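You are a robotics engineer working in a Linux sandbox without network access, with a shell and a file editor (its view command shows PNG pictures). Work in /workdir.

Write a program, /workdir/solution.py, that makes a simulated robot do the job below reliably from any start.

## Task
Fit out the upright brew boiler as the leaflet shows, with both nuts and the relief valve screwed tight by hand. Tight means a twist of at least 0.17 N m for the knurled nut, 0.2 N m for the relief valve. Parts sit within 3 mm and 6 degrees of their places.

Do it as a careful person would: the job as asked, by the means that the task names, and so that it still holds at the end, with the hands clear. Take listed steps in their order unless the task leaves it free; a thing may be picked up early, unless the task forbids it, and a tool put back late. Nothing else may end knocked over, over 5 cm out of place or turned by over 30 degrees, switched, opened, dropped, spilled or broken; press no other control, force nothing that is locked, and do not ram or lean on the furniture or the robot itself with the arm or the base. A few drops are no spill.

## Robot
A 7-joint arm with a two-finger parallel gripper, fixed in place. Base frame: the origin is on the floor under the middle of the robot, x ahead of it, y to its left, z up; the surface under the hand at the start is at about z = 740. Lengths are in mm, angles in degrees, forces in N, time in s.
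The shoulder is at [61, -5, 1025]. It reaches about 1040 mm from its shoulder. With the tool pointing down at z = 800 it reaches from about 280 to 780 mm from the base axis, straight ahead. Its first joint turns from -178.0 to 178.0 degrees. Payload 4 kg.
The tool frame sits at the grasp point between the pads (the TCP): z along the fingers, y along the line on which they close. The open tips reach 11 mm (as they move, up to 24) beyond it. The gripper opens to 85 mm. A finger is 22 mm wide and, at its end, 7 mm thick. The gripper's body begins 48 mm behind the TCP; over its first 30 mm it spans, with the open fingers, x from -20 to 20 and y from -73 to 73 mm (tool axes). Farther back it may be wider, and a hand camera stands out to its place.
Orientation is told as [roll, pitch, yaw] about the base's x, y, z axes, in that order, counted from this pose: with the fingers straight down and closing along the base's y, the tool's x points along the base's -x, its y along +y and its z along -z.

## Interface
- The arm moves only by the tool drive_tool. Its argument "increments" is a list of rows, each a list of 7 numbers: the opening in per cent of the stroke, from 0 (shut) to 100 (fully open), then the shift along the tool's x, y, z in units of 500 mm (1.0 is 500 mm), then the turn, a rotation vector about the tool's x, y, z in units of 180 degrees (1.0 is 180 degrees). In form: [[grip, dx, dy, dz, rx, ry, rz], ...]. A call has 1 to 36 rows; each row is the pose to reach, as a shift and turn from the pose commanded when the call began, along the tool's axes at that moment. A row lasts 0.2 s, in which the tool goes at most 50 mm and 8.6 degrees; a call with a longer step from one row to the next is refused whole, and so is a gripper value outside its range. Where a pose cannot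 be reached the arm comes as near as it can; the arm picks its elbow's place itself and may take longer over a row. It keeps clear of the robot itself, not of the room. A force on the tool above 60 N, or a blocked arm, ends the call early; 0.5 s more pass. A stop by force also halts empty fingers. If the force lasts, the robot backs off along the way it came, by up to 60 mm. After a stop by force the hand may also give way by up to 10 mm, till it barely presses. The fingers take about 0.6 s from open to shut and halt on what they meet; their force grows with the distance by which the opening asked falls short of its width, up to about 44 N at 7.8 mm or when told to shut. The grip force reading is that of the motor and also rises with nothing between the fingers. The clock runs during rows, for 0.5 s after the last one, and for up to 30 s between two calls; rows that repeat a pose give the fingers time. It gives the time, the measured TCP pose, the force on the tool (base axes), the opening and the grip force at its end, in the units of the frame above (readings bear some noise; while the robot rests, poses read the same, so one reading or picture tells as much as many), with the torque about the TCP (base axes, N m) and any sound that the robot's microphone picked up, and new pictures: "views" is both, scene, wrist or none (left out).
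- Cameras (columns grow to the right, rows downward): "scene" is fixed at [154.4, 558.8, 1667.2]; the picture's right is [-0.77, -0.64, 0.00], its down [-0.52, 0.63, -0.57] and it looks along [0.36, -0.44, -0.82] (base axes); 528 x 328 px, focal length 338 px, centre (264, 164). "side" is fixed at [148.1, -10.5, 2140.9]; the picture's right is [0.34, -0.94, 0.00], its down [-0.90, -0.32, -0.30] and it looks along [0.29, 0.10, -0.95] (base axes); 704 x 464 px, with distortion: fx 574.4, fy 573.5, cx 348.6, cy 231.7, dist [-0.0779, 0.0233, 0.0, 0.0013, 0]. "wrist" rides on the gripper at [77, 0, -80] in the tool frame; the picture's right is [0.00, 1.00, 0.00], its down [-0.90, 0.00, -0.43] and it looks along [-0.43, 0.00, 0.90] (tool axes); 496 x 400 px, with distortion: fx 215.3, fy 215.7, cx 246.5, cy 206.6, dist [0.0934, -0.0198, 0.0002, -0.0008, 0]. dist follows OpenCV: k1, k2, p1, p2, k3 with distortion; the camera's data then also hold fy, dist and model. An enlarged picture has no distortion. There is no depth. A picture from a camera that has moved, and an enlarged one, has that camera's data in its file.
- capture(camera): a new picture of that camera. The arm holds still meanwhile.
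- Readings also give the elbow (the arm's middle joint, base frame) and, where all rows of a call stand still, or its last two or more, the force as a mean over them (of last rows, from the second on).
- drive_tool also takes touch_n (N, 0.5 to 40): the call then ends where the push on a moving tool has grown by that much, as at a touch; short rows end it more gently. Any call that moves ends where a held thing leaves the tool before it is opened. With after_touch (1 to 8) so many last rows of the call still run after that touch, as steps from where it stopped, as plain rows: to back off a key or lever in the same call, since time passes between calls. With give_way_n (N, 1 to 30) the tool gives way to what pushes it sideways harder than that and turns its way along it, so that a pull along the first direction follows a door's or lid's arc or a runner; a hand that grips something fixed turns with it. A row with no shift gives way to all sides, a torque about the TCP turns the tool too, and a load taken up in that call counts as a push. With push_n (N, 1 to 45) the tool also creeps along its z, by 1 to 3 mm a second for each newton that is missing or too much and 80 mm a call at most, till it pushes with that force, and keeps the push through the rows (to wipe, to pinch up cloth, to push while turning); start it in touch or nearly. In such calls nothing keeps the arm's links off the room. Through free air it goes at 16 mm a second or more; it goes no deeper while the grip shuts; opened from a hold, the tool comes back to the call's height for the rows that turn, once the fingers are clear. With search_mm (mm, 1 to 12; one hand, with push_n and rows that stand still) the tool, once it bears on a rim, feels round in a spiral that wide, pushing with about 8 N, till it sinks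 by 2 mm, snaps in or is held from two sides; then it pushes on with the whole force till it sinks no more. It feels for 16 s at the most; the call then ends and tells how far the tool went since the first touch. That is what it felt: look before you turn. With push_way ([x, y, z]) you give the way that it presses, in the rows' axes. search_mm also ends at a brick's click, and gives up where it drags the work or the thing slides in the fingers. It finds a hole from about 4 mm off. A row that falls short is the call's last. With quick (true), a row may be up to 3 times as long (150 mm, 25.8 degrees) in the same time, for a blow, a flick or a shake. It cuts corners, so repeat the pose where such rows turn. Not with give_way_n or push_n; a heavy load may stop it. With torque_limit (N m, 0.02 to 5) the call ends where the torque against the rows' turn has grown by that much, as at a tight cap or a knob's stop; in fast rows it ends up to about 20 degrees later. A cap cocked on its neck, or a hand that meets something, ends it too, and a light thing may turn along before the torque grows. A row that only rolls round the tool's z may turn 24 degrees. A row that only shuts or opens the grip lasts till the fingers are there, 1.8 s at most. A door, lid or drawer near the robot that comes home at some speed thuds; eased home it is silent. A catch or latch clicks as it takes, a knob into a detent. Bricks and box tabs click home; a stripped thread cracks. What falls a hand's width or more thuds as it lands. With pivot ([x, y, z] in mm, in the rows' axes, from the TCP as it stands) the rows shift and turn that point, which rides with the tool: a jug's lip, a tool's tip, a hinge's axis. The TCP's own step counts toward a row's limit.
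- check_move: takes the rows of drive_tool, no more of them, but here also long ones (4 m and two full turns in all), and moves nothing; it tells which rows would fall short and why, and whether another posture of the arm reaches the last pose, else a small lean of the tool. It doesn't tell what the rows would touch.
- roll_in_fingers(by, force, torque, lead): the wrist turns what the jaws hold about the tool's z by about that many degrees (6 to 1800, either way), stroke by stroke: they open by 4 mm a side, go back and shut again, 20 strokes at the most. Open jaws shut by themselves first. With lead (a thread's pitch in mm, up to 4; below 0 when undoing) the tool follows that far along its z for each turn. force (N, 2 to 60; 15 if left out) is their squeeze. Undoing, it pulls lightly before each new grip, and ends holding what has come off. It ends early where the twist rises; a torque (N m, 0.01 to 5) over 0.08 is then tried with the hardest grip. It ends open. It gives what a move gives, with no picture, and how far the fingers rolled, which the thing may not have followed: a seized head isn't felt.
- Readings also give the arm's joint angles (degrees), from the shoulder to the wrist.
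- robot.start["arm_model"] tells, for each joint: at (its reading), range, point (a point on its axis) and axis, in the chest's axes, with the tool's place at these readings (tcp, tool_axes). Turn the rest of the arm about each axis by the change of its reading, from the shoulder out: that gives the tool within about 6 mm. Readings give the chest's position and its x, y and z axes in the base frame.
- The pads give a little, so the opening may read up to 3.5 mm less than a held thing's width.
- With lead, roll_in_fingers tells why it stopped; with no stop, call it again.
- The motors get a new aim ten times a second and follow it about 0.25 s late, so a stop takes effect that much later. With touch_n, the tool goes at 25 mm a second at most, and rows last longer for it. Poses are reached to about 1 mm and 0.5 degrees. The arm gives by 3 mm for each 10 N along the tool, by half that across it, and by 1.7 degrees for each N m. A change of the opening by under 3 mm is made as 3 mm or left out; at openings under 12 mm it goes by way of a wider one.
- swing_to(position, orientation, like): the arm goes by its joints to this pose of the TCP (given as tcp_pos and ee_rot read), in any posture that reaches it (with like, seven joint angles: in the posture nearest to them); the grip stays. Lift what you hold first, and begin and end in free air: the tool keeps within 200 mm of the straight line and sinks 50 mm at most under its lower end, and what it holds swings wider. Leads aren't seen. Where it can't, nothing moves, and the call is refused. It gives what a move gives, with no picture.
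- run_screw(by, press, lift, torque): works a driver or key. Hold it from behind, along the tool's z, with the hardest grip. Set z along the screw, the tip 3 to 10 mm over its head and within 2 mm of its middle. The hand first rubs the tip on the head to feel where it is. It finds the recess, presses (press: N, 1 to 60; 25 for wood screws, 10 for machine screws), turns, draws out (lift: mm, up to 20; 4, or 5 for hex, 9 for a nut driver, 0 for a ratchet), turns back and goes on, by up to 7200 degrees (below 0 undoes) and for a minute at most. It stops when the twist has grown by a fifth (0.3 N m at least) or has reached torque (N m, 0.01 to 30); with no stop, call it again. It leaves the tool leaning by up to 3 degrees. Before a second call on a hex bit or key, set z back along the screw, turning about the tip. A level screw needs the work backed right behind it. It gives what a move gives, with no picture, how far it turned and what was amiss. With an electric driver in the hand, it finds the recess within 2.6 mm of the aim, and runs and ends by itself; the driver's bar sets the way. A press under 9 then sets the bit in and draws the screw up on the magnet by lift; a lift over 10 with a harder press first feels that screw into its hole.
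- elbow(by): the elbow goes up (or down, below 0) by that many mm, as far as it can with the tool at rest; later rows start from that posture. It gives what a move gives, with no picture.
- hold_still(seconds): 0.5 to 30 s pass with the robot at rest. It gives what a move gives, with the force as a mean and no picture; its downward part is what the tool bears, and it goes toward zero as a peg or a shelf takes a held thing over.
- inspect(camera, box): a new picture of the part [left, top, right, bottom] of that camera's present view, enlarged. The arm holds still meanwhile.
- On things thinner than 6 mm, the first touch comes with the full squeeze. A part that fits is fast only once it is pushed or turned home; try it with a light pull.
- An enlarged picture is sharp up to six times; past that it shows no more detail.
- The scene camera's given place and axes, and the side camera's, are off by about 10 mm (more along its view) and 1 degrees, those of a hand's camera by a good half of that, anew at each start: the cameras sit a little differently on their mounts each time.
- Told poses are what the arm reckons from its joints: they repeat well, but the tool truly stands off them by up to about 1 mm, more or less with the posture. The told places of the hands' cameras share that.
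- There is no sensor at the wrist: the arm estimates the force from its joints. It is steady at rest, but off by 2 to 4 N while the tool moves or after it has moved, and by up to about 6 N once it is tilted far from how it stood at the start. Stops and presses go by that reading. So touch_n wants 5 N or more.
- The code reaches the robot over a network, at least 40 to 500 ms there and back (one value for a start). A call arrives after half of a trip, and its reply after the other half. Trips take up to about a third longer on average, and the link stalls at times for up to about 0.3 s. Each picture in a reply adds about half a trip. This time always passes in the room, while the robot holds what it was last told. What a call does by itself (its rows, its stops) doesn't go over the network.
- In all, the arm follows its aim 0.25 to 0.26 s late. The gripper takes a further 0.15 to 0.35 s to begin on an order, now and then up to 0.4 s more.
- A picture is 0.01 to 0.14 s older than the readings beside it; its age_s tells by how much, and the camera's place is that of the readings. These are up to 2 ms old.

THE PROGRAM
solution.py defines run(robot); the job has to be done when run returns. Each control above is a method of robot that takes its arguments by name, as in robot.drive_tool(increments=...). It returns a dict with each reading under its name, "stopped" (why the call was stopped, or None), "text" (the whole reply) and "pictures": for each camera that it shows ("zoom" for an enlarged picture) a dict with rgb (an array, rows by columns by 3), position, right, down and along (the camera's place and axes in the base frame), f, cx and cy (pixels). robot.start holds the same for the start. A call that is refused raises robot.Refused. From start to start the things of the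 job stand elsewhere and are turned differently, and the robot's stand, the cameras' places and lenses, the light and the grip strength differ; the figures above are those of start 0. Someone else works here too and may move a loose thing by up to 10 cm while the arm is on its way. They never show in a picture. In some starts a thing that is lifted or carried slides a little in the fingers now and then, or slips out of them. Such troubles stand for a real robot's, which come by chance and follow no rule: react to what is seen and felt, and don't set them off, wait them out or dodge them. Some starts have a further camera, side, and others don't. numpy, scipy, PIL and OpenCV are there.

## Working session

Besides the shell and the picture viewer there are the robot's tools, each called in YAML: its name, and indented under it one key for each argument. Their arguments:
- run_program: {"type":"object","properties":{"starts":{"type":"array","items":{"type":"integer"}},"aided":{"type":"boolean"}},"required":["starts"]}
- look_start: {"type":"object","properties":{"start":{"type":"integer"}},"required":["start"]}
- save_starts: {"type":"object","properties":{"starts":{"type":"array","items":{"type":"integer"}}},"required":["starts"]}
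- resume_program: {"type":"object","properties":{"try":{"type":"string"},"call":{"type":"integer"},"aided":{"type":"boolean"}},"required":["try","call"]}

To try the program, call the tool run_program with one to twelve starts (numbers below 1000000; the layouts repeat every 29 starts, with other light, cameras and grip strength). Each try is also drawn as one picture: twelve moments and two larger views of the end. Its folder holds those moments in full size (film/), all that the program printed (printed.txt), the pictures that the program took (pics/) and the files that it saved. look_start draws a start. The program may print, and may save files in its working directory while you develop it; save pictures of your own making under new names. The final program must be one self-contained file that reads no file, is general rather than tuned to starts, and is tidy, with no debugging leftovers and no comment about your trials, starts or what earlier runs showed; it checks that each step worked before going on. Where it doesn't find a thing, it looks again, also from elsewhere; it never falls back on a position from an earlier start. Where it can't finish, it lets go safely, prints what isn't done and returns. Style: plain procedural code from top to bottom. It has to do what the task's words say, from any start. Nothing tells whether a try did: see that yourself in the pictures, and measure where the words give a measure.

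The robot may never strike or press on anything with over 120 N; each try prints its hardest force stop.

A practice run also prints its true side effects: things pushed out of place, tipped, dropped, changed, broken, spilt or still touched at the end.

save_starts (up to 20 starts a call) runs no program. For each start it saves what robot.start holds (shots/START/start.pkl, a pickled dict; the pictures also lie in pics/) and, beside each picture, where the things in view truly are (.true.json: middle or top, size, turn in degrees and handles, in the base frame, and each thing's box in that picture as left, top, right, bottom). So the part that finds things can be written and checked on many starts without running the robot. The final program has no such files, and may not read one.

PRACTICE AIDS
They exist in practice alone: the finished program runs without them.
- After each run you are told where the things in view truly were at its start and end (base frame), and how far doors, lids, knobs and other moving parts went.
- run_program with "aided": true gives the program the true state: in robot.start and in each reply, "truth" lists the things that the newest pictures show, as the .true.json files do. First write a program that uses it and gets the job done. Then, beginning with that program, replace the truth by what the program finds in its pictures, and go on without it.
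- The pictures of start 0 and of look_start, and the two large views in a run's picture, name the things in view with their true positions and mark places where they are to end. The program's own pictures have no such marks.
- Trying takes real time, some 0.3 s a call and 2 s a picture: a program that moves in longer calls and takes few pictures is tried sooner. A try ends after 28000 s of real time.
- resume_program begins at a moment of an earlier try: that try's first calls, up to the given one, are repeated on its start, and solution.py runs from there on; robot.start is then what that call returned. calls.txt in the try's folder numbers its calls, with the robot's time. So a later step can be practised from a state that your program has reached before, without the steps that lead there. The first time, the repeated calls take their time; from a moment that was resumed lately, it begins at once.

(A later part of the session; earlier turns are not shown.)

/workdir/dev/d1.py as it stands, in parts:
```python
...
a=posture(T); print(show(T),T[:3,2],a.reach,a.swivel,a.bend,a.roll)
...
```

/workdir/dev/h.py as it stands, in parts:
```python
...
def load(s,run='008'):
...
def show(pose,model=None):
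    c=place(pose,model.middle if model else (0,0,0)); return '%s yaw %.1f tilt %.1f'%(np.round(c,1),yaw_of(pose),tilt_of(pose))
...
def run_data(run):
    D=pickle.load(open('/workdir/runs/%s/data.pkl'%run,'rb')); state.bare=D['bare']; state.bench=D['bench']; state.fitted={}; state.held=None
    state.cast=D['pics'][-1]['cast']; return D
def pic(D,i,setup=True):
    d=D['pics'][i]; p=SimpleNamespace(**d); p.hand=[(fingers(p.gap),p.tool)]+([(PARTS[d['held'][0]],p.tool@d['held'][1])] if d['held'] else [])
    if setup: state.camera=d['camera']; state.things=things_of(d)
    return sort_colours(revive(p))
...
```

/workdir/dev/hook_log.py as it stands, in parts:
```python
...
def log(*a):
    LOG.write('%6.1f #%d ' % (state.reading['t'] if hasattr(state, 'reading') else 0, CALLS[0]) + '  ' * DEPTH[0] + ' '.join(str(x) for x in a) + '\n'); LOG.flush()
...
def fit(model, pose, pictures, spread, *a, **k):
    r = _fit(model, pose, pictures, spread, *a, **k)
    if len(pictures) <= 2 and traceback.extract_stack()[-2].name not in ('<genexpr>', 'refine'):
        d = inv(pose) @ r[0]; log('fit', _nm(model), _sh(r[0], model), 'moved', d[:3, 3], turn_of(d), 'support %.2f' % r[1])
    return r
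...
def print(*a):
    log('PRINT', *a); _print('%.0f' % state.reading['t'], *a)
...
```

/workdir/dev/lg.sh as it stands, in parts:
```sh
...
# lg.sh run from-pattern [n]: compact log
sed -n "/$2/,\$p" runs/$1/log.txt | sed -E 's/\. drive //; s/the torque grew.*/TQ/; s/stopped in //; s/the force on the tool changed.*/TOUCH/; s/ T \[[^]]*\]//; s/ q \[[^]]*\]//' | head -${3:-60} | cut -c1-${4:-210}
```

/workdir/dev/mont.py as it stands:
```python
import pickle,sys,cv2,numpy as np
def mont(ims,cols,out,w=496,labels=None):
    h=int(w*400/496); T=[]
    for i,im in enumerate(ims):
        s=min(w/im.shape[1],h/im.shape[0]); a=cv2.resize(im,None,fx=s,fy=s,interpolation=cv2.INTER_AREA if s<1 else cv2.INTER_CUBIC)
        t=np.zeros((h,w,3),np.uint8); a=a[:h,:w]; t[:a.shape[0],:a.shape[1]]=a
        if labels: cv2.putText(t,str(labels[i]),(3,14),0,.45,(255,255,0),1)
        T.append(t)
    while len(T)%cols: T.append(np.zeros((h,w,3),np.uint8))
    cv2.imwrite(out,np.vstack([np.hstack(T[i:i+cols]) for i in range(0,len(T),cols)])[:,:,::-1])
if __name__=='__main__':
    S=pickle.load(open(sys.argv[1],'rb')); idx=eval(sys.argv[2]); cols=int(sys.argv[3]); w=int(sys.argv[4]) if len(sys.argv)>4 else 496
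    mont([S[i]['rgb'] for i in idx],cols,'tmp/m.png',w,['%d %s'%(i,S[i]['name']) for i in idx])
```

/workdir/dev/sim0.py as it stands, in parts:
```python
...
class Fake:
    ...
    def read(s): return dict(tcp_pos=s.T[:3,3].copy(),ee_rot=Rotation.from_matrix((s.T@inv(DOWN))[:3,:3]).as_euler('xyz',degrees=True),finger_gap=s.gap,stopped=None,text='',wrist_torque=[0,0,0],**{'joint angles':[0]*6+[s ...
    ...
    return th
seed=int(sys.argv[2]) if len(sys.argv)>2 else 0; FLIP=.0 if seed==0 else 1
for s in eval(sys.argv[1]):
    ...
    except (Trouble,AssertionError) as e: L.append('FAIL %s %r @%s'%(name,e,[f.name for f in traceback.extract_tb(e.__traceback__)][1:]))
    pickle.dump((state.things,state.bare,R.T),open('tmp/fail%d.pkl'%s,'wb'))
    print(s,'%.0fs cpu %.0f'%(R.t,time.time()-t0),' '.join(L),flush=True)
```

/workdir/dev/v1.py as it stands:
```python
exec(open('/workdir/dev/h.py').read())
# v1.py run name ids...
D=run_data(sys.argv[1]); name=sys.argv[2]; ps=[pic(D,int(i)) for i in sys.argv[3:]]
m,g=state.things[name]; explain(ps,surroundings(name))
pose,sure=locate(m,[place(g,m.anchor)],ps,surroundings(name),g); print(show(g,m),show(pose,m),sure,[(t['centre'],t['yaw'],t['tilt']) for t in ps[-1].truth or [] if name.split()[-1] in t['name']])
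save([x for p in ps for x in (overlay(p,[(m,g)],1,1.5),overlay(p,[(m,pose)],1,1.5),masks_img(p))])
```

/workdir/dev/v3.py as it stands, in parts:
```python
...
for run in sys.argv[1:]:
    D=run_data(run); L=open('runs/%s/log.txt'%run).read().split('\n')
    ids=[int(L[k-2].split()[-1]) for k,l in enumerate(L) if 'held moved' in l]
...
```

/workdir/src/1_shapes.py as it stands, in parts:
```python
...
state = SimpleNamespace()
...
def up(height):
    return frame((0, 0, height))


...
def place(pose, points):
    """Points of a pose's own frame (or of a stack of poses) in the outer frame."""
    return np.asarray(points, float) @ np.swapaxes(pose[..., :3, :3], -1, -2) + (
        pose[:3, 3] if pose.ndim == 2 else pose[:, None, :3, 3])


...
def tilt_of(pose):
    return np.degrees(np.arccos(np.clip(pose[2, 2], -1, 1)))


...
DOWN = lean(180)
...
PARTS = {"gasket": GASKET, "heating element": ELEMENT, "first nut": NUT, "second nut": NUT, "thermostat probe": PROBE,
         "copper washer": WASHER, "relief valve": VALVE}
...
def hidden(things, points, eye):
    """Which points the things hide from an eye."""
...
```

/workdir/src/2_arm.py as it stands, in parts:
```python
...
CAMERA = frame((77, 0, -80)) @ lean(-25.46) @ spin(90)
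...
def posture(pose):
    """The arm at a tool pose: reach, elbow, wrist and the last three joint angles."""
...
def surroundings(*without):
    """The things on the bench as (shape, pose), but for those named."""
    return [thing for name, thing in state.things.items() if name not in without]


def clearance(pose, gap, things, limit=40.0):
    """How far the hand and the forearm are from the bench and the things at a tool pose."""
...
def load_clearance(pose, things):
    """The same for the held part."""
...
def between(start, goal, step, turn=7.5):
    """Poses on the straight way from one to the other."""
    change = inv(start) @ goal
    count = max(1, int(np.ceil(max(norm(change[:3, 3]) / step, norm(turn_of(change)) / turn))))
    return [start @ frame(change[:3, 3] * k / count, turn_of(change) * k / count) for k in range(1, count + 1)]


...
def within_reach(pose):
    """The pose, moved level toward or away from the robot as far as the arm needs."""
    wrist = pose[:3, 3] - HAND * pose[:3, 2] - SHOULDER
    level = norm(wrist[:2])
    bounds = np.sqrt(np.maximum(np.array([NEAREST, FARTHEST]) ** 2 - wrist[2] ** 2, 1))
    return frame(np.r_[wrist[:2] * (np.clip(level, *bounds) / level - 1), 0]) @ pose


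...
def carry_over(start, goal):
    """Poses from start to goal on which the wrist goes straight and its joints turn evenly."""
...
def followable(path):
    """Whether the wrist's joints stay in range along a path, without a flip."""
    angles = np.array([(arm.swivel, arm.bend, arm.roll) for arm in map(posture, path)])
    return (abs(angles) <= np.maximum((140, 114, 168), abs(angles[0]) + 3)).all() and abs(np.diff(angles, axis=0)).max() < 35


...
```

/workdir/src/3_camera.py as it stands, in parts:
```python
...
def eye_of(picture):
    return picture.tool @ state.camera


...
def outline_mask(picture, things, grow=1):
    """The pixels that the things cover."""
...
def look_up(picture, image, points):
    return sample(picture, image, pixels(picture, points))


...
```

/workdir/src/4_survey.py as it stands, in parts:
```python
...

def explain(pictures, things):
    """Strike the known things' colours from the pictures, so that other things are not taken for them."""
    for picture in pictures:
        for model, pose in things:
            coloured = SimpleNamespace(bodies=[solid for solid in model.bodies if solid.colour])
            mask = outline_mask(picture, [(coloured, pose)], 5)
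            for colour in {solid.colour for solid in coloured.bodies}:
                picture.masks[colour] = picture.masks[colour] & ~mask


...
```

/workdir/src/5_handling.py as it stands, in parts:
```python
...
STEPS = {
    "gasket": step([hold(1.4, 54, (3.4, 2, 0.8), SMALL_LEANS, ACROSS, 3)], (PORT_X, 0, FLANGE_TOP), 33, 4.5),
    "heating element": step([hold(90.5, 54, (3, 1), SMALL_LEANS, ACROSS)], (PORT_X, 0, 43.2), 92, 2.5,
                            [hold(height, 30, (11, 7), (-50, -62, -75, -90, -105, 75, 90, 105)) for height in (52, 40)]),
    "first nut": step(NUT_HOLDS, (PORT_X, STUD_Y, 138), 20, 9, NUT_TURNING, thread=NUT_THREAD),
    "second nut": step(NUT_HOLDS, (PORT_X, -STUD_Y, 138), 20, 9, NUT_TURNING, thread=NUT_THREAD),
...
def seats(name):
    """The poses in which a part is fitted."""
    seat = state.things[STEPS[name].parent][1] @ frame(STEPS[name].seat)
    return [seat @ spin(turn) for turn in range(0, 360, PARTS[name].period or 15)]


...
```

View /workdir/runs/011_start17/film.png

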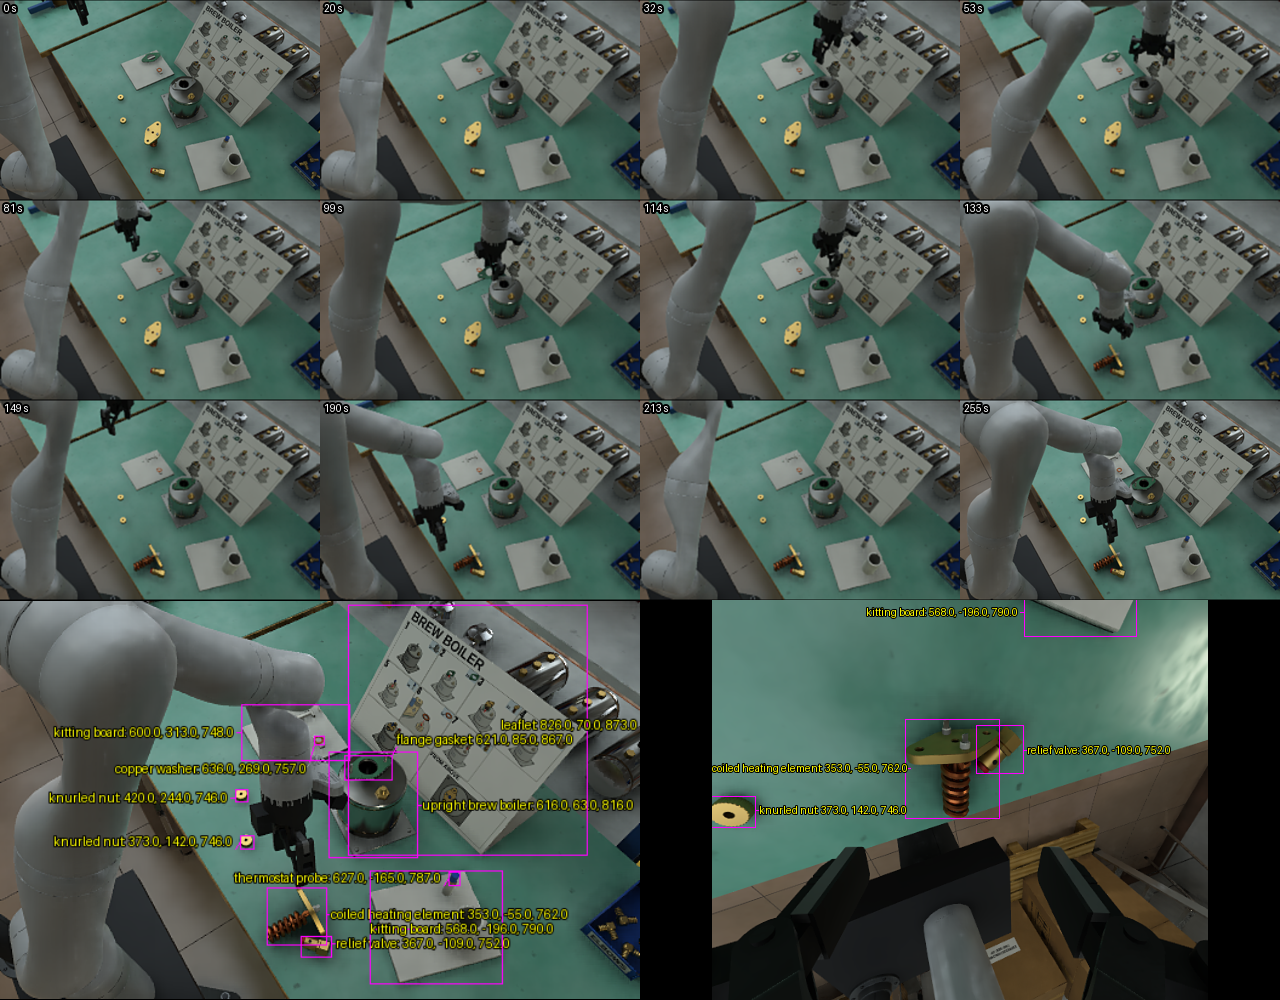

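```bash
cd /workdir && for r in 0 1 2 3 5; do echo == $r; grep -E "touch_n': 6|> put_in|> check|  fit (gasket|heating|first|thermo|copper|relief)" runs/011_start$r/log.txt | awk '/> put_in/{n=$0; p=1} /touch_n/{print n; print} /> check/{c=1} /fit/{if(c){print; c=0}}' | sed -E 's/\. drive //; s/the force on the tool changed.*/TOUCH/; s/stopped in //; s/ T \[[^]]*\]//; s/ q \[[^]]*\]//; s/^ *[0-9.]+ #[0-9]+ +//' | paste - - - | sed -E "s/\{'touch_n': 6\} -> //; s/> put_in //; s/yaw.*moved/moved/; s/\[[^]]*\] gap//" | cut -c1-250; done
```

```text
== 0
gasket	n=14 g=51.0 [567.5, 153.3, 885.5]  53.9 F [-0.4, 1.6, 6.1]  	fit gasket [567.  152.7 866.4] moved [-0.5 -0.8 -0.5] [1.2 0.8 0.3] support 0.76
heating element	n=36 g=0.0 [568.0, 154.2, 893.4]  53.9 F [0.5, -0.3, -3.5]  	> put_in heating element
n=1 g=0.0 [567.5, 153.5, 889.9]  53.9 F [0.2, 0.3, -2.1]  	fit heating element [567.3 152.7 837. ] moved [-0.2 -1.1  0.4] [-0.1 -0.1 -0.2] support 0.84	first nut
n=9 g=0.0 [554.2, 188.1, 909.7]  24.9 F [-0.1, 0.9, -0.8] row 8: TOUCH	fit first nut [554.2 187.7 883. ] moved [ 0.1  0.6 -0.3] [ 3.5 -1.9 -3.4] support 0.59	second nut
n=9 g=0.0 [580.5, 121.5, 911.6]  24.9 F [1.7, -0.1, 2.4] row 7: TOUCH	fit first nut [580.1 120.  883.1] moved [ 0.2 -0.2 -0.4] [-1.1 -3.1  2.9] support 0.68	thermostat probe
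n=21 g=0.0 [567.7, 154.3, 909.1]  14.1 F [-0.4, -0.6, 1.4] row 21: TOUCH	fit thermostat probe [567.5 153.8 866.8] moved [ 0.6  0.2 -1.6] [ 0.4 -0.1  0.3] support 0.89	copper washer
n=9 g=21.0 [625.4, 176.4, 892.0]  23.5 F [-0.1, -0.1, 2.4] row 9: TOUCH	fit copper washer [625.1 176.2 868.3] moved [-0.5  0.3  1.1] [ 0.3 -0.7 -0.9] support 0.76	
== 1
gasket	n=14 g=51.0 [588.2, 171.5, 885.5]  54.0 F [0.4, -1.5, 2.2] row 14: TOUCH	fit gasket [589.4 173.  866.7] moved [ 0.2  0.7 -0.1] [-0.1 -0.9  0.3] support 0.86
heating element	n=36 g=0.0 [590.0, 172.6, 891.2]  54.0 F [-0.5, -0.3, -3.8]  	> put_in heating element
n=1 g=0.0 [589.8, 172.8, 890.8]  54.0 F [0.2, 0.2, -1.0]  	fit heating element [589.8 172.6 836.3] moved [-1.3  0.2 -0.3] [-0.2  1.   0.1] support 0.91	first nut
n=9 g=0.0 [620.9, 191.3, 909.6]  24.0 F [-1.0, -0.5, 2.0] row 9: TOUCH	fit first nut [621.  191.3 883. ] moved [ 0.2  0.6 -0.5] [ 2.6 -0.4 -5.1] support 0.66	second nut
n=9 g=0.0 [558.7, 154.4, 911.0]  24.8 F [0.6, 0.0, 2.6] row 7: TOUCH	fit first nut [558.6 154.2 883.2] moved [ 0.2  0.  -0. ] [ 1.4 -0.9 -1.8] support 0.65	thermostat probe
n=21 g=0.0 [589.0, 172.0, 909.2]  14.0 F [0.1, 0.9, 1.3] row 21: TOUCH	fit thermostat probe [588.9 172.5 867.5] moved [ 0.1  0.6 -0.9] [ 0.7 -0.1  0.6] support 0.93	copper washer
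n=9 g=21.0 [622.0, 118.2, 890.8]  24.0 F [0.2, 0.4, 1.8] row 9: TOUCH	fit copper washer [621.3 118.2 868.2] moved [ 0.1 -0.4  1.1] [-0.7 -0.2 -0.9] support 0.85	relief valve
n=8 g=0.0 [620.8, 118.6, 922.7]  22.8 F [-0.2, -0.2, 2.0] row 8: TOUCH	fit relief valve [621.6 118.2 893.2] moved [-0.1 -0.   0.3] [-0.1  0.5 -1.1] support 0.71	
== 2
gasket	n=14 g=51.0 [580.5, 108.8, 885.7]  53.9 F [0.6, -0.9, 1.6] row 14: TOUCH	fit gasket [580.4 108.  866.4] moved [-0.2 -0.  -0.5] [ 0.7 -1.4  0.1] support 0.84
heating element	n=36 g=0.0 [580.6, 107.8, 909.0]  53.9 F [2.0, 0.1, -4.6] row 32: TOUCH	> put_in heating element
n=36 g=0.0 [580.0, 108.9, 891.9]  53.9 F [2.1, 0.5, -3.7]  	heating element	n=1 g=0.0 {'touch_n': 6} -> [580.5, 108.0, 890.5] [-0.5, 0.0, -139.5] gap 53.9 F [1.7, 0.2, -3.5]  
fit heating element [580.5 107.5 836.3] moved [-1.4 -0.2 -0.3] [-0.5  0.7  0.6] support 0.86	first nut	n=9 g=0.0 [553.1, 84.7, 909.2]  24.5 F [-0.7, 0.6, -0.1] row 8: TOUCH
fit first nut [552.9  84.7 884.2] moved [0.2 0.5 0.7] [-0.3  0.9 -2.8] support 0.64	second nut	n=9 g=0.0 [607.6, 132.8, 911.1]  24.8 F [0.6, 0.6, -0.8] row 9: TOUCH
fit first nut [607.8 131.7 883.2] moved [-0.2  0.1 -0.1] [-2.   1.3 -3.2] support 0.66	thermostat probe	n=21 g=0.0 [580.3, 108.5, 908.8]  13.9 F [0.3, -0.6, 3.2]  
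fit thermostat probe [579.7 108.3 867.8] moved [ 0.5  0.4 -0.7] [ 0.2 -0.3  1.5] support 0.86	copper washer	n=9 g=21.0 [539.3, 155.6, 890.8]  23.9 F [1.2, 0.8, -0.1] row 9: TOUCH
fit copper washer [539.1 155.9 868. ] moved [0.4 0.3 0.3] [-0.1 -0.2  0.1] support 0.86		
== 3
gasket	n=14 g=51.0 [513.5, 212.4, 884.8]  54.0 F [-0.6, 1.7, 3.1] row 14: TOUCH	fit gasket [513.6 216.8 866.4] moved [ 0.3 -0.5 -0.3] [ 0.5 -0.2  0.2] support 0.91
heating element	n=36 g=0.0 [513.2, 217.3, 890.7]  54.0 F [0.5, 1.5, -1.7]  	> put_in heating element
n=1 g=0.0 [512.9, 217.2, 889.4]  54.0 F [1.2, 0.8, -1.8]  	fit heating element [512.7 217.2 836.3] moved [-0.4  0.9 -0.1] [ 0.3 -0.2  0.1] support 0.89	first nut
n=9 g=0.0 [514.6, 253.2, 909.3]  24.8 F [-0.8, 0.3, 3.1] row 7: TOUCH	fit first nut [514.9 252.8 883.4] moved [0.6 0.2 0.4] [ 2.6 -2.9 -1.3] support 0.72	second nut
n=9 g=0.0 [513.1, 180.8, 909.6]  24.8 F [-0.2, 0.7, 2.4] row 8: TOUCH	fit first nut [512.6 180.5 885.6] moved [ 0.1 -0.1  2.2] [ 1.6 -2.2 -1.7] support 0.64	thermostat probe
n=21 g=0.0 [512.8, 217.1, 908.5]  14.0 F [0.7, 1.1, 3.8] row 21: TOUCH	fit thermostat probe [512.7 216.8 867.4] moved [ 0.   0.3 -0.9] [ 0.5  0.  -5.1] support 0.95	copper washer
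n=9 g=21.0 [576.3, 214.5, 891.9]  23.7 F [0.5, 0.1, 1.9] row 9: TOUCH	fit copper washer [576.7 214.3 868.1] moved [ 0.3 -0.4  1. ] [ 0.3 -0.4 -0.3] support 0.83	relief valve
n=8 g=0.0 [575.4, 214.8, 923.6]  22.8 F [-0.5, 1.2, 1.2] row 8: TOUCH	fit relief valve [575.9 215.  892.7] moved [-0.4  1.  -0.1] [ 2.4  0.8 -0.1] support 0.65	
== 5
gasket	n=14 g=51.0 [699.6, 107.0, 885.4]  54.0 F [-1.7, 0.2, 2.0] row 14: TOUCH	fit gasket [699.2 107.1 865.9] moved [-0.5 -0.1 -0.6] [ 1.1 -0.6  0. ] support 0.88
heating element	n=36 g=0.0 [700.1, 107.5, 892.0]  54.0 F [0.0, 0.6, -2.7]  	> put_in heating element
n=1 g=0.0 [699.0, 107.8, 890.5]  54.0 F [0.2, -0.5, -2.7]  	fit heating element [699.  108.7 835.9] moved [-1.3 -1.2 -0.4] [-0.5  0.5 -0.4] support 0.91	first nut
n=9 g=0.0 [666.4, 111.4, 910.2]  24.8 F [0.9, 2.9, 1.4] row 8: TOUCH	fit first nut [663.8 115.2 882.7] moved [-0.3  0.7 -0.2] [3.4 1.4 1. ] support 0.70	second nut
n=9 g=0.0 [732.6, 100.7, 911.1]  24.8 F [0.6, 1.5, 2.1] row 9: TOUCH	fit first nut [734.4 100.  883.3] moved [-0.6  0.1  0. ] [-0.9  2.7  3.2] support 0.64	thermostat probe
n=21 g=0.0 [698.6, 106.3, 909.3]  14.0 F [0.4, 0.1, 5.0]  	fit thermostat probe [699.1 108.  867.1] moved [-0.3 -0.1 -1. ] [ 0.   0.4 -1.6] support 0.88	copper washer
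n=9 g=21.0 [712.7, 168.4, 891.8]  23.9 F [0.9, 0.8, 1.6] row 9: TOUCH	fit copper washer [713.4 169.2 867.8] moved [ 0.6 -0.4  0.3] [-3.   1.  -0.3] support 0.75	relief valve
n=8 g=0.0 [714.6, 170.6, 926.8]  22.8 F [0.1, -0.4, 1.2] row 8: TOUCH	fit relief valve [712.6 168.8 893.4] moved [0.5 0.5 0.2] [ 0.8 -0.4 -6.1] support 0.79	
```

```bash
cd /workdir && python3 - <<'EOF'
import re
s=open('src/4_survey.py').read()
s=s.replace('''def explain(pictures, things):
    """Strike the known things' colours from the pictures, so that other things are not taken for them."""
    for picture in pictures:
        for model, pose in things:
            coloured = SimpleNamespace(bodies=[solid for solid in model.bodies if solid.colour])
            mask = outline_mask(picture, [(coloured, pose)], 5)
''','''def explain(pictures, things, sought=()):
    """Strike the known things' colours from the pictures, so that a sought thing is not mixed up with them."""
    for picture in pictures:
        spared = outline_mask(picture, sought)
        for model, pose in things:
            coloured = SimpleNamespace(bodies=[solid for solid in model.bodies if solid.colour])
            mask = outline_mask(picture, [(coloured, pose)], 5) & ~spared
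''')
open('src/4_survey.py','w').write(s)
EOF
sed -i 's/explain(ps,surroundings(name))/explain(ps,surroundings(name),[(m,g)])/' dev/v1.py; python3 dev/v1.py 011_start17 "heating element" 33 34
```

```text
[356.5 -57.2 763.6] yaw 3.8 tilt 83.3 [355.6 -55.5 761.3] yaw 5.4 tilt 82.7 0.5509846267925165 [([353.0, -55.0, 762.0], -129.0, 83)]
```

View /workdir/tmp/m.png

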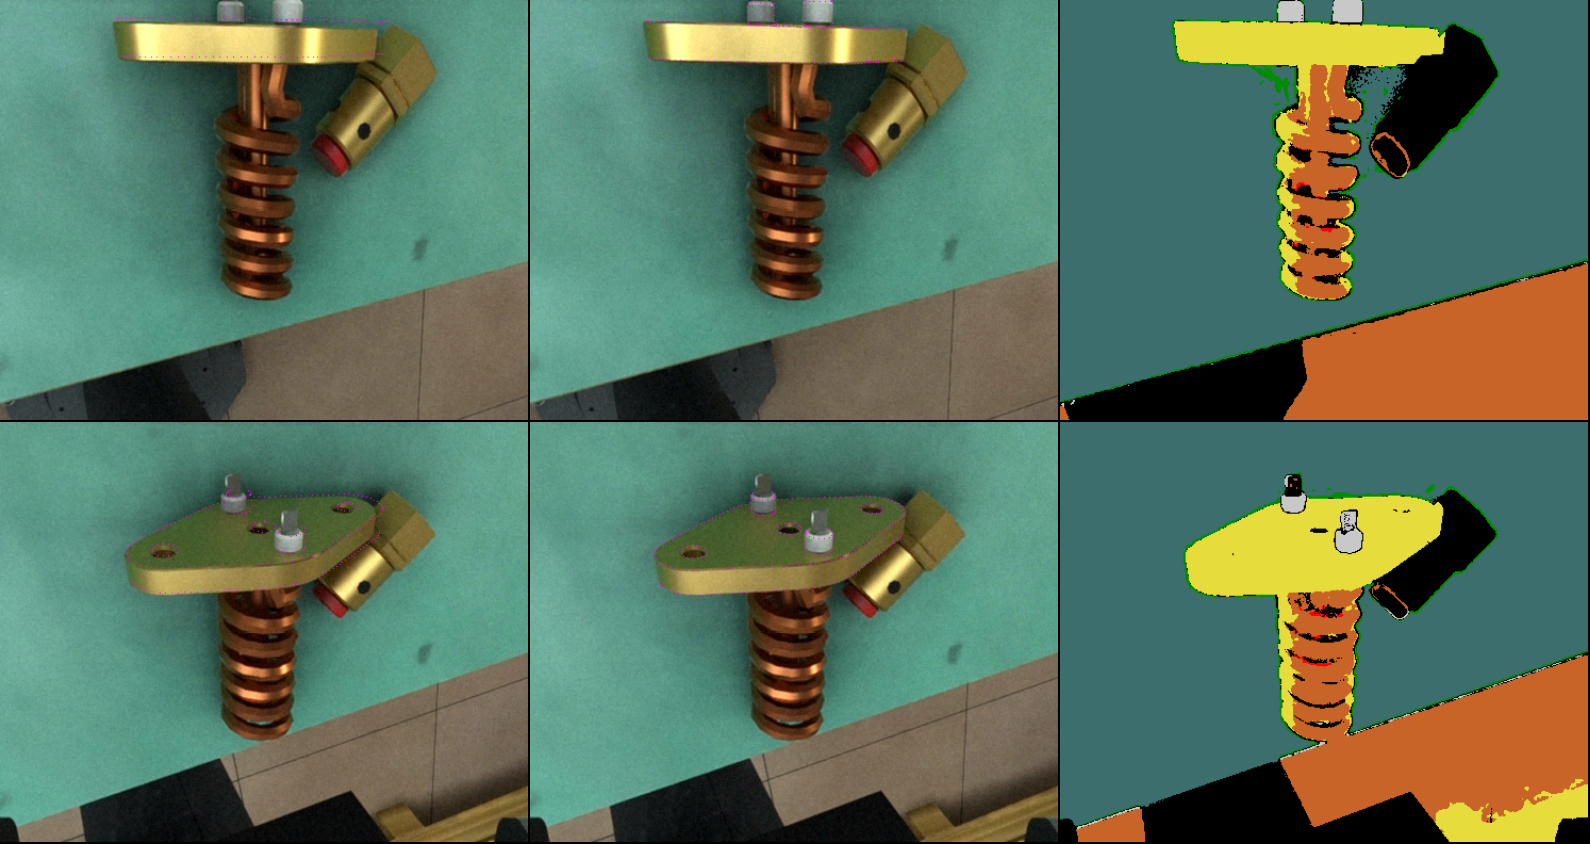

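```bash
cd /workdir && cat dev/d1.py dev/d2.py; python3 dev/sim0.py "[9]"
```

```text
exec(open('/workdir/dev/h.py').read())
s=int(sys.argv[1]); name=sys.argv[2]
state.things,state.bare,T=pickle.load(open('tmp/fail%d.pkl'%s,'rb')); state.held=None; state.camera=CAMERA; state.opening=50
state.reading=dict(tcp_pos=T[:3,3],ee_rot=Rotation.from_matrix((T@inv(DOWN))[:3,:3]).as_euler('xyz',degrees=True),finger_gap=50)
for n,(m,w) in state.things.items(): print(n,show(w,m),w[:3,2])
a=posture(T); print(show(T),T[:3,2],a.reach,a.swivel,a.bend,a.roll)
model,pose=state.things[name]; job=STEPS[name]
for where in job.turning:
  for turn,tilt,depth in product(where.turns, where.leans, where.depths[:1]):
    goal = pose @ up(where.height) @ spin(turn) @ DOWN @ lean(tilt) @ up(depth - tip_reach(where.width))
    slant=tilt_of(goal@DOWN)
    if slant<60:
        w=where.width; a=posture(goal)
        own=clearance(goal,w+2,[(model,pose)],1); cr=crowding(goal,(w,w+12),surroundings(name))
        if np.isfinite(cr):
          tg=parking_places(name,0); g=inv(goal)@pose
          st=[strain(t@inv(g)) for t in tg]; 
          print(turn,tilt,'slant %.0f strain %.1f own %.1f crowd %.1f'%(slant,strain(goal),own,cr),np.round([a.reach,a.swivel,a.bend,a.roll]),'targets ok',np.isfinite(st).sum(),[round(crowding(t@inv(g),(w+7,),surroundings(name)),1) for t,x in zip(tg,st) if np.isfinite(x)][:5])
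exec(open('/workdir/dev/h.py').read())
s=int(sys.argv[1]); name=sys.argv[2]
state.things,state.bare,T=pickle.load(open('tmp/fail%d.pkl'%s,'rb')); state.held=None; state.camera=CAMERA; state.opening=54
state.reading=dict(tcp_pos=T[:3,3],ee_rot=Rotation.from_matrix((T@inv(DOWN))[:3,:3]).as_euler('xyz',degrees=True),finger_gap=54)
for n,(m,w) in state.things.items(): print(n,show(w,m),w[:3,2])
def P(T): a=posture(T); return '%s z%s %s cl %.0f'%(T[:3,3],T[:3,2],np.round([a.reach,a.swivel,a.bend,a.roll]),clearance(T,54,surroundings()))
print(P(T))
def travel(goal):
    print('goal',P(goal)); start=T
    for height in (0,900,1050):
        tops = [within_reach(up(max(0, height - pose[2, 3])) @ pose) for pose in (start, goal)]
        path = between(start, tops[0], 30) + carry_over(*tops) + between(tops[1], goal, 30)
        print(height,followable([start]+path))
        for p in path[::2]: print('   ',P(p))
    sys.exit()
look_at_part(name, plan_grasp(name)[0].goal)
9 294s cpu 9 gask(a12 s12) elem(a62 s23) elem(a75 s8) elem(a0 s0) nut(a6 s6) [281/0] nut(a0 s0) [281/0] prob(a0 s0) wash(a0 s0) valv(a75 s18) FAIL relief valve Trouble('no clear way for the hand') @['take', 'park', 'travel']
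```

```bash
cd /workdir && python3 - <<'EOF'
s=open('dev/sim0.py').read()
s=s.replace("seed=int(sys.argv[2])","""_travel=travel
def travel(goal):
    global GOAL
    GOAL=goal; _travel(goal)
GOAL=None
seed=int(sys.argv[2])""").replace("pickle.dump((state.things,state.bare,R.T),","pickle.dump((state.things,state.bare,R.T,GOAL,state.held,R.gap),")
open('dev/sim0.py','w').write(s)
EOF
sed -i 's/state.things,state.bare,T=pickle.load/state.things,state.bare,T,*_=pickle.load/' dev/d1.py dev/d2.py
cat > dev/d3.py <<'EOF'
exec(open('/workdir/dev/h.py').read())
s=int(sys.argv[1])
state.things,state.bare,T,goal,state.held,gap=pickle.load(open('tmp/fail%d.pkl'%s,'rb')); state.camera=CAMERA; state.opening=gap
state.reading=dict(tcp_pos=T[:3,3],ee_rot=Rotation.from_matrix((T@inv(DOWN))[:3,:3]).as_euler('xyz',degrees=True),finger_gap=gap)
for n,(m,w) in state.things.items(): print(n,show(w,m),w[:3,2])
def P(T): a=posture(T); return '%s z%s %s cl %.0f load %.0f'%(T[:3,3],T[:3,2],np.round([a.reach,a.swivel,a.bend,a.roll]),clearance(T,gap,surroundings()),load_clearance(T,surroundings()))
print(P(T)); print('goal',P(goal)); start=T
for height in (0,900,1050):
    tops = [within_reach(up(max(0, height - pose[2, 3])) @ pose) for pose in (start, goal)]
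    path = between(start, tops[0], 30) + carry_over(*tops) + between(tops[1], goal, 30)
    print(height,followable([start]+path))
    for p in path[::3]: print('   ',P(p))
EOF
python3 dev/sim0.py "[9]"; python3 dev/d3.py 9
```

```text
9 294s cpu 9 gask(a12 s12) elem(a62 s23) elem(a75 s8) elem(a0 s0) nut(a6 s6) [281/0] nut(a0 s0) [281/0] prob(a0 s0) wash(a0 s0) valv(a75 s18) FAIL relief valve Trouble('no clear way for the hand') @['take', 'park', 'travel', 'travel']
boiler [708.  -25.  815.8] yaw -98.0 tilt 0.0 [ 0. -0.  1.]
board 1 [ 580.6 -253.   790. ] yaw -86.0 tilt 0.0 [0. 0. 1.]
board 2 [688.5 261.6 748. ] yaw -99.0 tilt 0.0 [0. 0. 1.]
gasket [711.1  -3.1 867.4] yaw -98.0 tilt 0.0 [0. 0. 1.]
heating element [711.1  -3.1 837.2] yaw 82.0 tilt 0.0 [0. 0. 1.]
first nut [746.9  -8.2 884. ] yaw 7.0 tilt 0.0 [0. 0. 1.]
second nut [675.3   1.8 884. ] yaw -98.0 tilt 0.0 [0. 0. 1.]
thermostat probe [711.1  -3.1 869. ] yaw -98.0 tilt 0.0 [0. 0. 1.]
copper washer [702.2 -65.6 868.1] yaw -98.0 tilt 0.0 [0. 0. 1.]
[ 596.83 -212.01  812.42] z[-0.27 -0.15 -0.95] [646. -13.  77.  40.] cl 14 load 11
goal [531.54 361.88 799.89] z[-0.61  0.75 -0.26] [689.  61. 102. 133.] cl 37 load 20
0 True
    [ 596.83 -212.01  812.42] z[-0.27 -0.15 -0.95] [646. -13.  77.  40.] cl 14 load 11
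    [ 572.77 -108.42  784.88] z[-0.37  0.04 -0.93] [639.  -2.  81.  54.] cl -34 load 13
    [552.2   -9.43 770.7 ] z[-0.45  0.21 -0.87] [637.   9.  85.  68.] cl -17 load -4
    [536.99  83.59 766.93] z[-0.52  0.37 -0.77] [639.  20.  89.  82.] cl -12 load -14
    [528.12 169.84 770.67] z[-0.57  0.51 -0.65] [647.  31.  92.  96.] cl -1 load -15
    [525.5  248.73 779.45] z[-0.6   0.62 -0.51] [659.  42.  96. 110.] cl 9 load -7
    [528.02 319.59 791.26] z[-0.61  0.71 -0.36] [676.  53. 100. 124.] cl 24 load 7
    [531.54 361.88 799.89] z[-0.61  0.75 -0.26] [689.  61. 102. 133.] cl 37 load 20
900 True
    [ 596.83 -212.01  841.62] z[-0.27 -0.15 -0.95] [651. -13.  81.  41.] cl 26 load 21
    [ 590.5  -176.62  889.14] z[-0.29 -0.09 -0.95] [659.  -9.  89.  47.] cl 40 load 70
    [571.43 -73.21 866.54] z[-0.38  0.1  -0.92] [649.   2.  91.  60.] cl 24 load 69
    [554.12  24.57 856.92] z[-0.45  0.28 -0.85] [644.  13.  94.  73.] cl 23 load 79
    [540.55 115.49 857.49] z[-0.52  0.43 -0.74] [643.  25.  96.  86.] cl 40 load 74
    [531.98 198.86 865.49] z[-0.56  0.55 -0.61] [648.  36.  99.  99.] cl 40 load 79
    [528.75 274.32 878.46] z[-0.59  0.66 -0.47] [656.  47. 101. 111.] cl 40 load 92
    [530.24 341.46 894.36] z[-0.61  0.73 -0.31] [670.  58. 104. 124.] cl 40 load 112
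    [531.54 361.88 849.94] z[-0.61  0.75 -0.26] [680.  61. 103. 131.] cl 40 load 70
1050 True
    [ 596.83 -212.01  842.12] z[-0.27 -0.15 -0.95] [651. -13.  81.  41.] cl 27 load 22
    [ 596.83 -212.01  931.21] z[-0.27 -0.15 -0.95] [672. -13.  92.  44.] cl 40 load 86
    [ 596.83 -212.01 1020.3 ] z[-0.27 -0.15 -0.95] [703. -13. 107.  47.] cl 40 load 163
    [ 585.7  -145.99 1030.5 ] z[-0.32 -0.03 -0.95] [705.  -6. 113.  55.] cl 40 load 175
    [ 571.    -50.11 1010.79] z[-0.38  0.14 -0.91] [691.   5. 113.  65.] cl 40 load 136
    [ 557.18   41.3  1001.94] z[-0.45  0.3  -0.84] [680.  17. 113.  74.] cl 40 load 142
    [ 545.06  127.03 1002.62] z[-0.5   0.44 -0.74] [674.  28. 112.  84.] cl 40 load 177
    [ 536.    206.15 1011.05] z[-0.55  0.56 -0.62] [671.  39. 112.  93.] cl 40 load 223
    [ 531.07  278.05 1025.29] z[-0.59  0.66 -0.47] [673.  51. 112. 103.] cl 40 load 239
    [ 530.69  342.27 1043.41] z[-0.61  0.73 -0.31] [679.  62. 111. 112.] cl 40 load 261
    [531.54 361.88 994.42] z[-0.61  0.75 -0.26] [675.  64. 109. 121.] cl 40 load 215
    [531.54 361.88 911.05] z[-0.61  0.75 -0.26] [674.  62. 105. 128.] cl 40 load 131
    [531.54 361.88 827.68] z[-0.61  0.75 -0.26] [684.  61. 103. 132.] cl 40 load 48
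```

```bash
cd /workdir && cat > dev/v4.py <<'EOF'
exec(open('/workdir/dev/h.py').read())
# check metrics: fitted part (+) and the following, absent one (-)
import re
names=list(STEPS)
def metrics(name,ps):
    model,seat=state.things[name]
    pose,sup=fit(model,seat,ps,(3,3,3,3,3,6),12,surroundings(name))
    pts=place(pose,model.skin); hits=seen=0
    for p in ps:
        for c,colour in enumerate(model.palette):
            q=pts[np.array(model.colours)==c]; v,sh=look_up(p,p.masks[colour],q); sh=sh&~hidden(surroundings(name),q,eye_of(p)[:3,3]); hits+=(v&sh).sum(); seen+=sh.sum()
    d=place(pose,model.anchor)-place(seat,model.anchor)
    return 'sup %.2f col %.2f xy %.1f z %4.1f tilt %.1f'%(sup,hits/max(seen,1),norm(d[:2]),d[2],tilt_of(inv(seat)@pose))
for run in sys.argv[1:]:
    D=run_data(run); L=open('runs/%s/log.txt'%run).read()
    for m in re.finditer(r'> check ([a-z ]+)\n(?:.*\n)*?.*snap (\d+)\n',L):
        name,i=m.group(1),int(m.group(2)); ps=[pic(D,i),pic(D,i+1)]; out='%s %d %-10s + %s'%(run,i,name[-10:],metrics(name,ps))
        k=names.index(name)
        if k<6:
            n=names[k+1]; state.things[n]=PARTS[n],seats(n)[0]; out+='   - %-6s %s'%(n[-6:],metrics(n,ps))
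        if k==1:
            n='gasket'; del state.things['first nut']
        print(out,flush=True)
EOF
python3 dev/v4.py 011_start0 011_start1 011_start2 > tmp/a.txt & python3 dev/v4.py 011_start3 011_start5 011_start17 > tmp/b.txt; wait; cat tmp/a.txt tmp/b.txt | sort -k3,4 -s
```

```text
011_start0 31 first nut  + sup 0.58 col 1.00 xy 0.2 z -0.3 tilt 1.8   - nd nut sup 0.00 col 0.00 xy 0.0 z  0.0 tilt 0.0
011_start1 31 first nut  + sup 0.63 col 1.00 xy 0.2 z -0.7 tilt 1.7   - nd nut sup 0.00 col 0.00 xy 0.0 z  0.0 tilt 0.0
011_start2 33 first nut  + sup 0.65 col 1.00 xy 0.7 z  0.7 tilt 0.3   - nd nut sup 0.00 col 0.00 xy 0.0 z  0.0 tilt 0.0
011_start3 31 first nut  + sup 0.70 col 1.00 xy 0.3 z  0.3 tilt 1.1   - nd nut sup 0.00 col 0.00 xy 0.0 z -0.0 tilt 0.0
011_start5 31 first nut  + sup 0.64 col 1.00 xy 0.1 z -0.2 tilt 1.6   - nd nut sup 0.00 col 0.00 xy 0.0 z  0.0 tilt 0.0
011_start0 19 gasket     + sup 0.77 col 1.00 xy 1.0 z -0.5 tilt 1.3   - lement sup 0.52 col 0.00 xy 0.5 z -8.8 tilt 1.8
011_start1 19 gasket     + sup 0.86 col 1.00 xy 0.8 z -0.1 tilt 0.6   - lement sup 0.66 col 0.00 xy 0.8 z -8.9 tilt 1.4
011_start2 19 gasket     + sup 0.84 col 1.00 xy 0.3 z -0.5 tilt 1.2   - lement sup 0.58 col 0.00 xy 0.4 z -9.4 tilt 1.3
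011_start3 19 gasket     + sup 0.90 col 1.00 xy 0.6 z -0.3 tilt 0.5   - lement sup 0.57 col 0.00 xy 0.2 z -8.5 tilt 1.7
011_start5 19 gasket     + sup 0.88 col 1.00 xy 0.5 z -0.6 tilt 1.1   - lement sup 0.68 col 0.00 xy 0.5 z -9.4 tilt 1.4
011_start17 19 gasket     + sup 0.89 col 0.98 xy 0.4 z -0.6 tilt 0.2   - lement sup 0.58 col 0.00 xy 0.3 z -8.4 tilt 0.9
011_start1 75 lief valve + sup 0.72 col 0.82 xy 0.1 z  0.3 tilt 0.5
011_start3 59 lief valve + sup 0.65 col 0.79 xy 0.2 z -0.1 tilt 2.6
011_start5 59 lief valve + sup 0.78 col 0.76 xy 0.4 z  0.2 tilt 0.9
011_start0 25 ng element + sup 0.84 col 0.94 xy 0.9 z  0.4 tilt 0.1   - st nut sup 0.23 col 0.86 xy 2.7 z  0.2 tilt 0.2
011_start1 25 ng element + sup 0.90 col 0.96 xy 0.6 z -0.3 tilt 0.6   - st nut sup 0.45 col 0.82 xy 1.5 z -0.8 tilt 2.4
011_start2 27 ng element + sup 0.85 col 0.96 xy 0.7 z -0.1 tilt 0.4   - st nut sup 0.23 col 0.86 xy 1.4 z  1.0 tilt 0.3
011_start3 25 ng element + sup 0.89 col 0.95 xy 0.8 z -0.1 tilt 0.3   - st nut sup 0.38 col 0.83 xy 1.6 z -0.4 tilt 1.8
011_start5 25 ng element + sup 0.90 col 1.00 xy 0.6 z -0.4 tilt 0.7   - st nut sup 0.24 col 0.86 xy 1.7 z  1.6 tilt 0.7
011_start0 61 per washer + sup 0.74 col 0.97 xy 0.5 z  1.1 tilt 0.7   -  valve sup 0.20 col 0.09 xy 0.4 z  0.2 tilt 1.4
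011_start1 49 per washer + sup 0.85 col 0.97 xy 0.4 z  1.1 tilt 0.6   -  valve sup 0.12 col 0.08 xy 0.2 z  0.9 tilt 1.0
011_start2 51 per washer + sup 0.87 col 0.94 xy 0.5 z  0.3 tilt 0.3   -  valve sup 0.15 col 0.10 xy 0.5 z  1.7 tilt 1.3
011_start3 49 per washer + sup 0.79 col 0.89 xy 0.5 z  0.8 tilt 0.5   -  valve sup 0.19 col 0.10 xy 0.5 z -1.0 tilt 0.4
011_start5 49 per washer + sup 0.73 col 0.91 xy 0.7 z  0.2 tilt 2.8   -  valve sup 0.22 col 0.09 xy 0.2 z  0.4 tilt 1.6
011_start0 49 second nut + sup 0.68 col 1.00 xy 0.2 z -0.5 tilt 2.3   -  probe sup 0.07 col 0.22 xy 0.2 z -0.1 tilt 0.1
011_start1 37 second nut + sup 0.69 col 1.00 xy 0.2 z  0.1 tilt 1.1   -  probe sup 0.14 col 0.26 xy 1.0 z  1.3 tilt 2.8
011_start2 39 second nut + sup 0.64 col 1.00 xy 0.4 z -0.1 tilt 1.6   -  probe sup 0.07 col 0.30 xy 0.5 z -0.2 tilt 0.6
011_start3 37 second nut + sup 0.70 col 1.00 xy 0.4 z  2.1 tilt 1.4   -  probe sup 0.04 col 0.19 xy 0.6 z  0.1 tilt 0.3
011_start5 37 second nut + sup 0.65 col 1.00 xy 0.4 z -0.3 tilt 1.5   -  probe sup 0.10 col 0.31 xy 0.3 z  1.1 tilt 2.0
011_start0 55 stat probe + sup 0.84 col 0.86 xy 0.6 z -1.5 tilt 0.4   - washer sup 0.00 col 0.00 xy 0.0 z  0.0 tilt 0.0
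011_start1 43 stat probe + sup 0.92 col 0.74 xy 0.1 z -0.9 tilt 0.6   - washer sup 0.00 col 0.00 xy 0.0 z  0.0 tilt 0.0
011_start2 45 stat probe + sup 0.83 col 0.77 xy 0.3 z -0.7 tilt 0.4   - washer sup 0.00 col 0.00 xy 0.0 z  0.0 tilt 0.0
011_start3 43 stat probe + sup 0.94 col 0.77 xy 0.3 z -0.9 tilt 0.5   - washer sup 0.00 col 0.00 xy 0.0 z  0.0 tilt 0.0
011_start5 43 stat probe + sup 0.86 col 0.77 xy 0.2 z -1.0 tilt 0.4   - washer sup 0.00 col 0.00 xy 0.0 z  0.0 tilt 0.0
```

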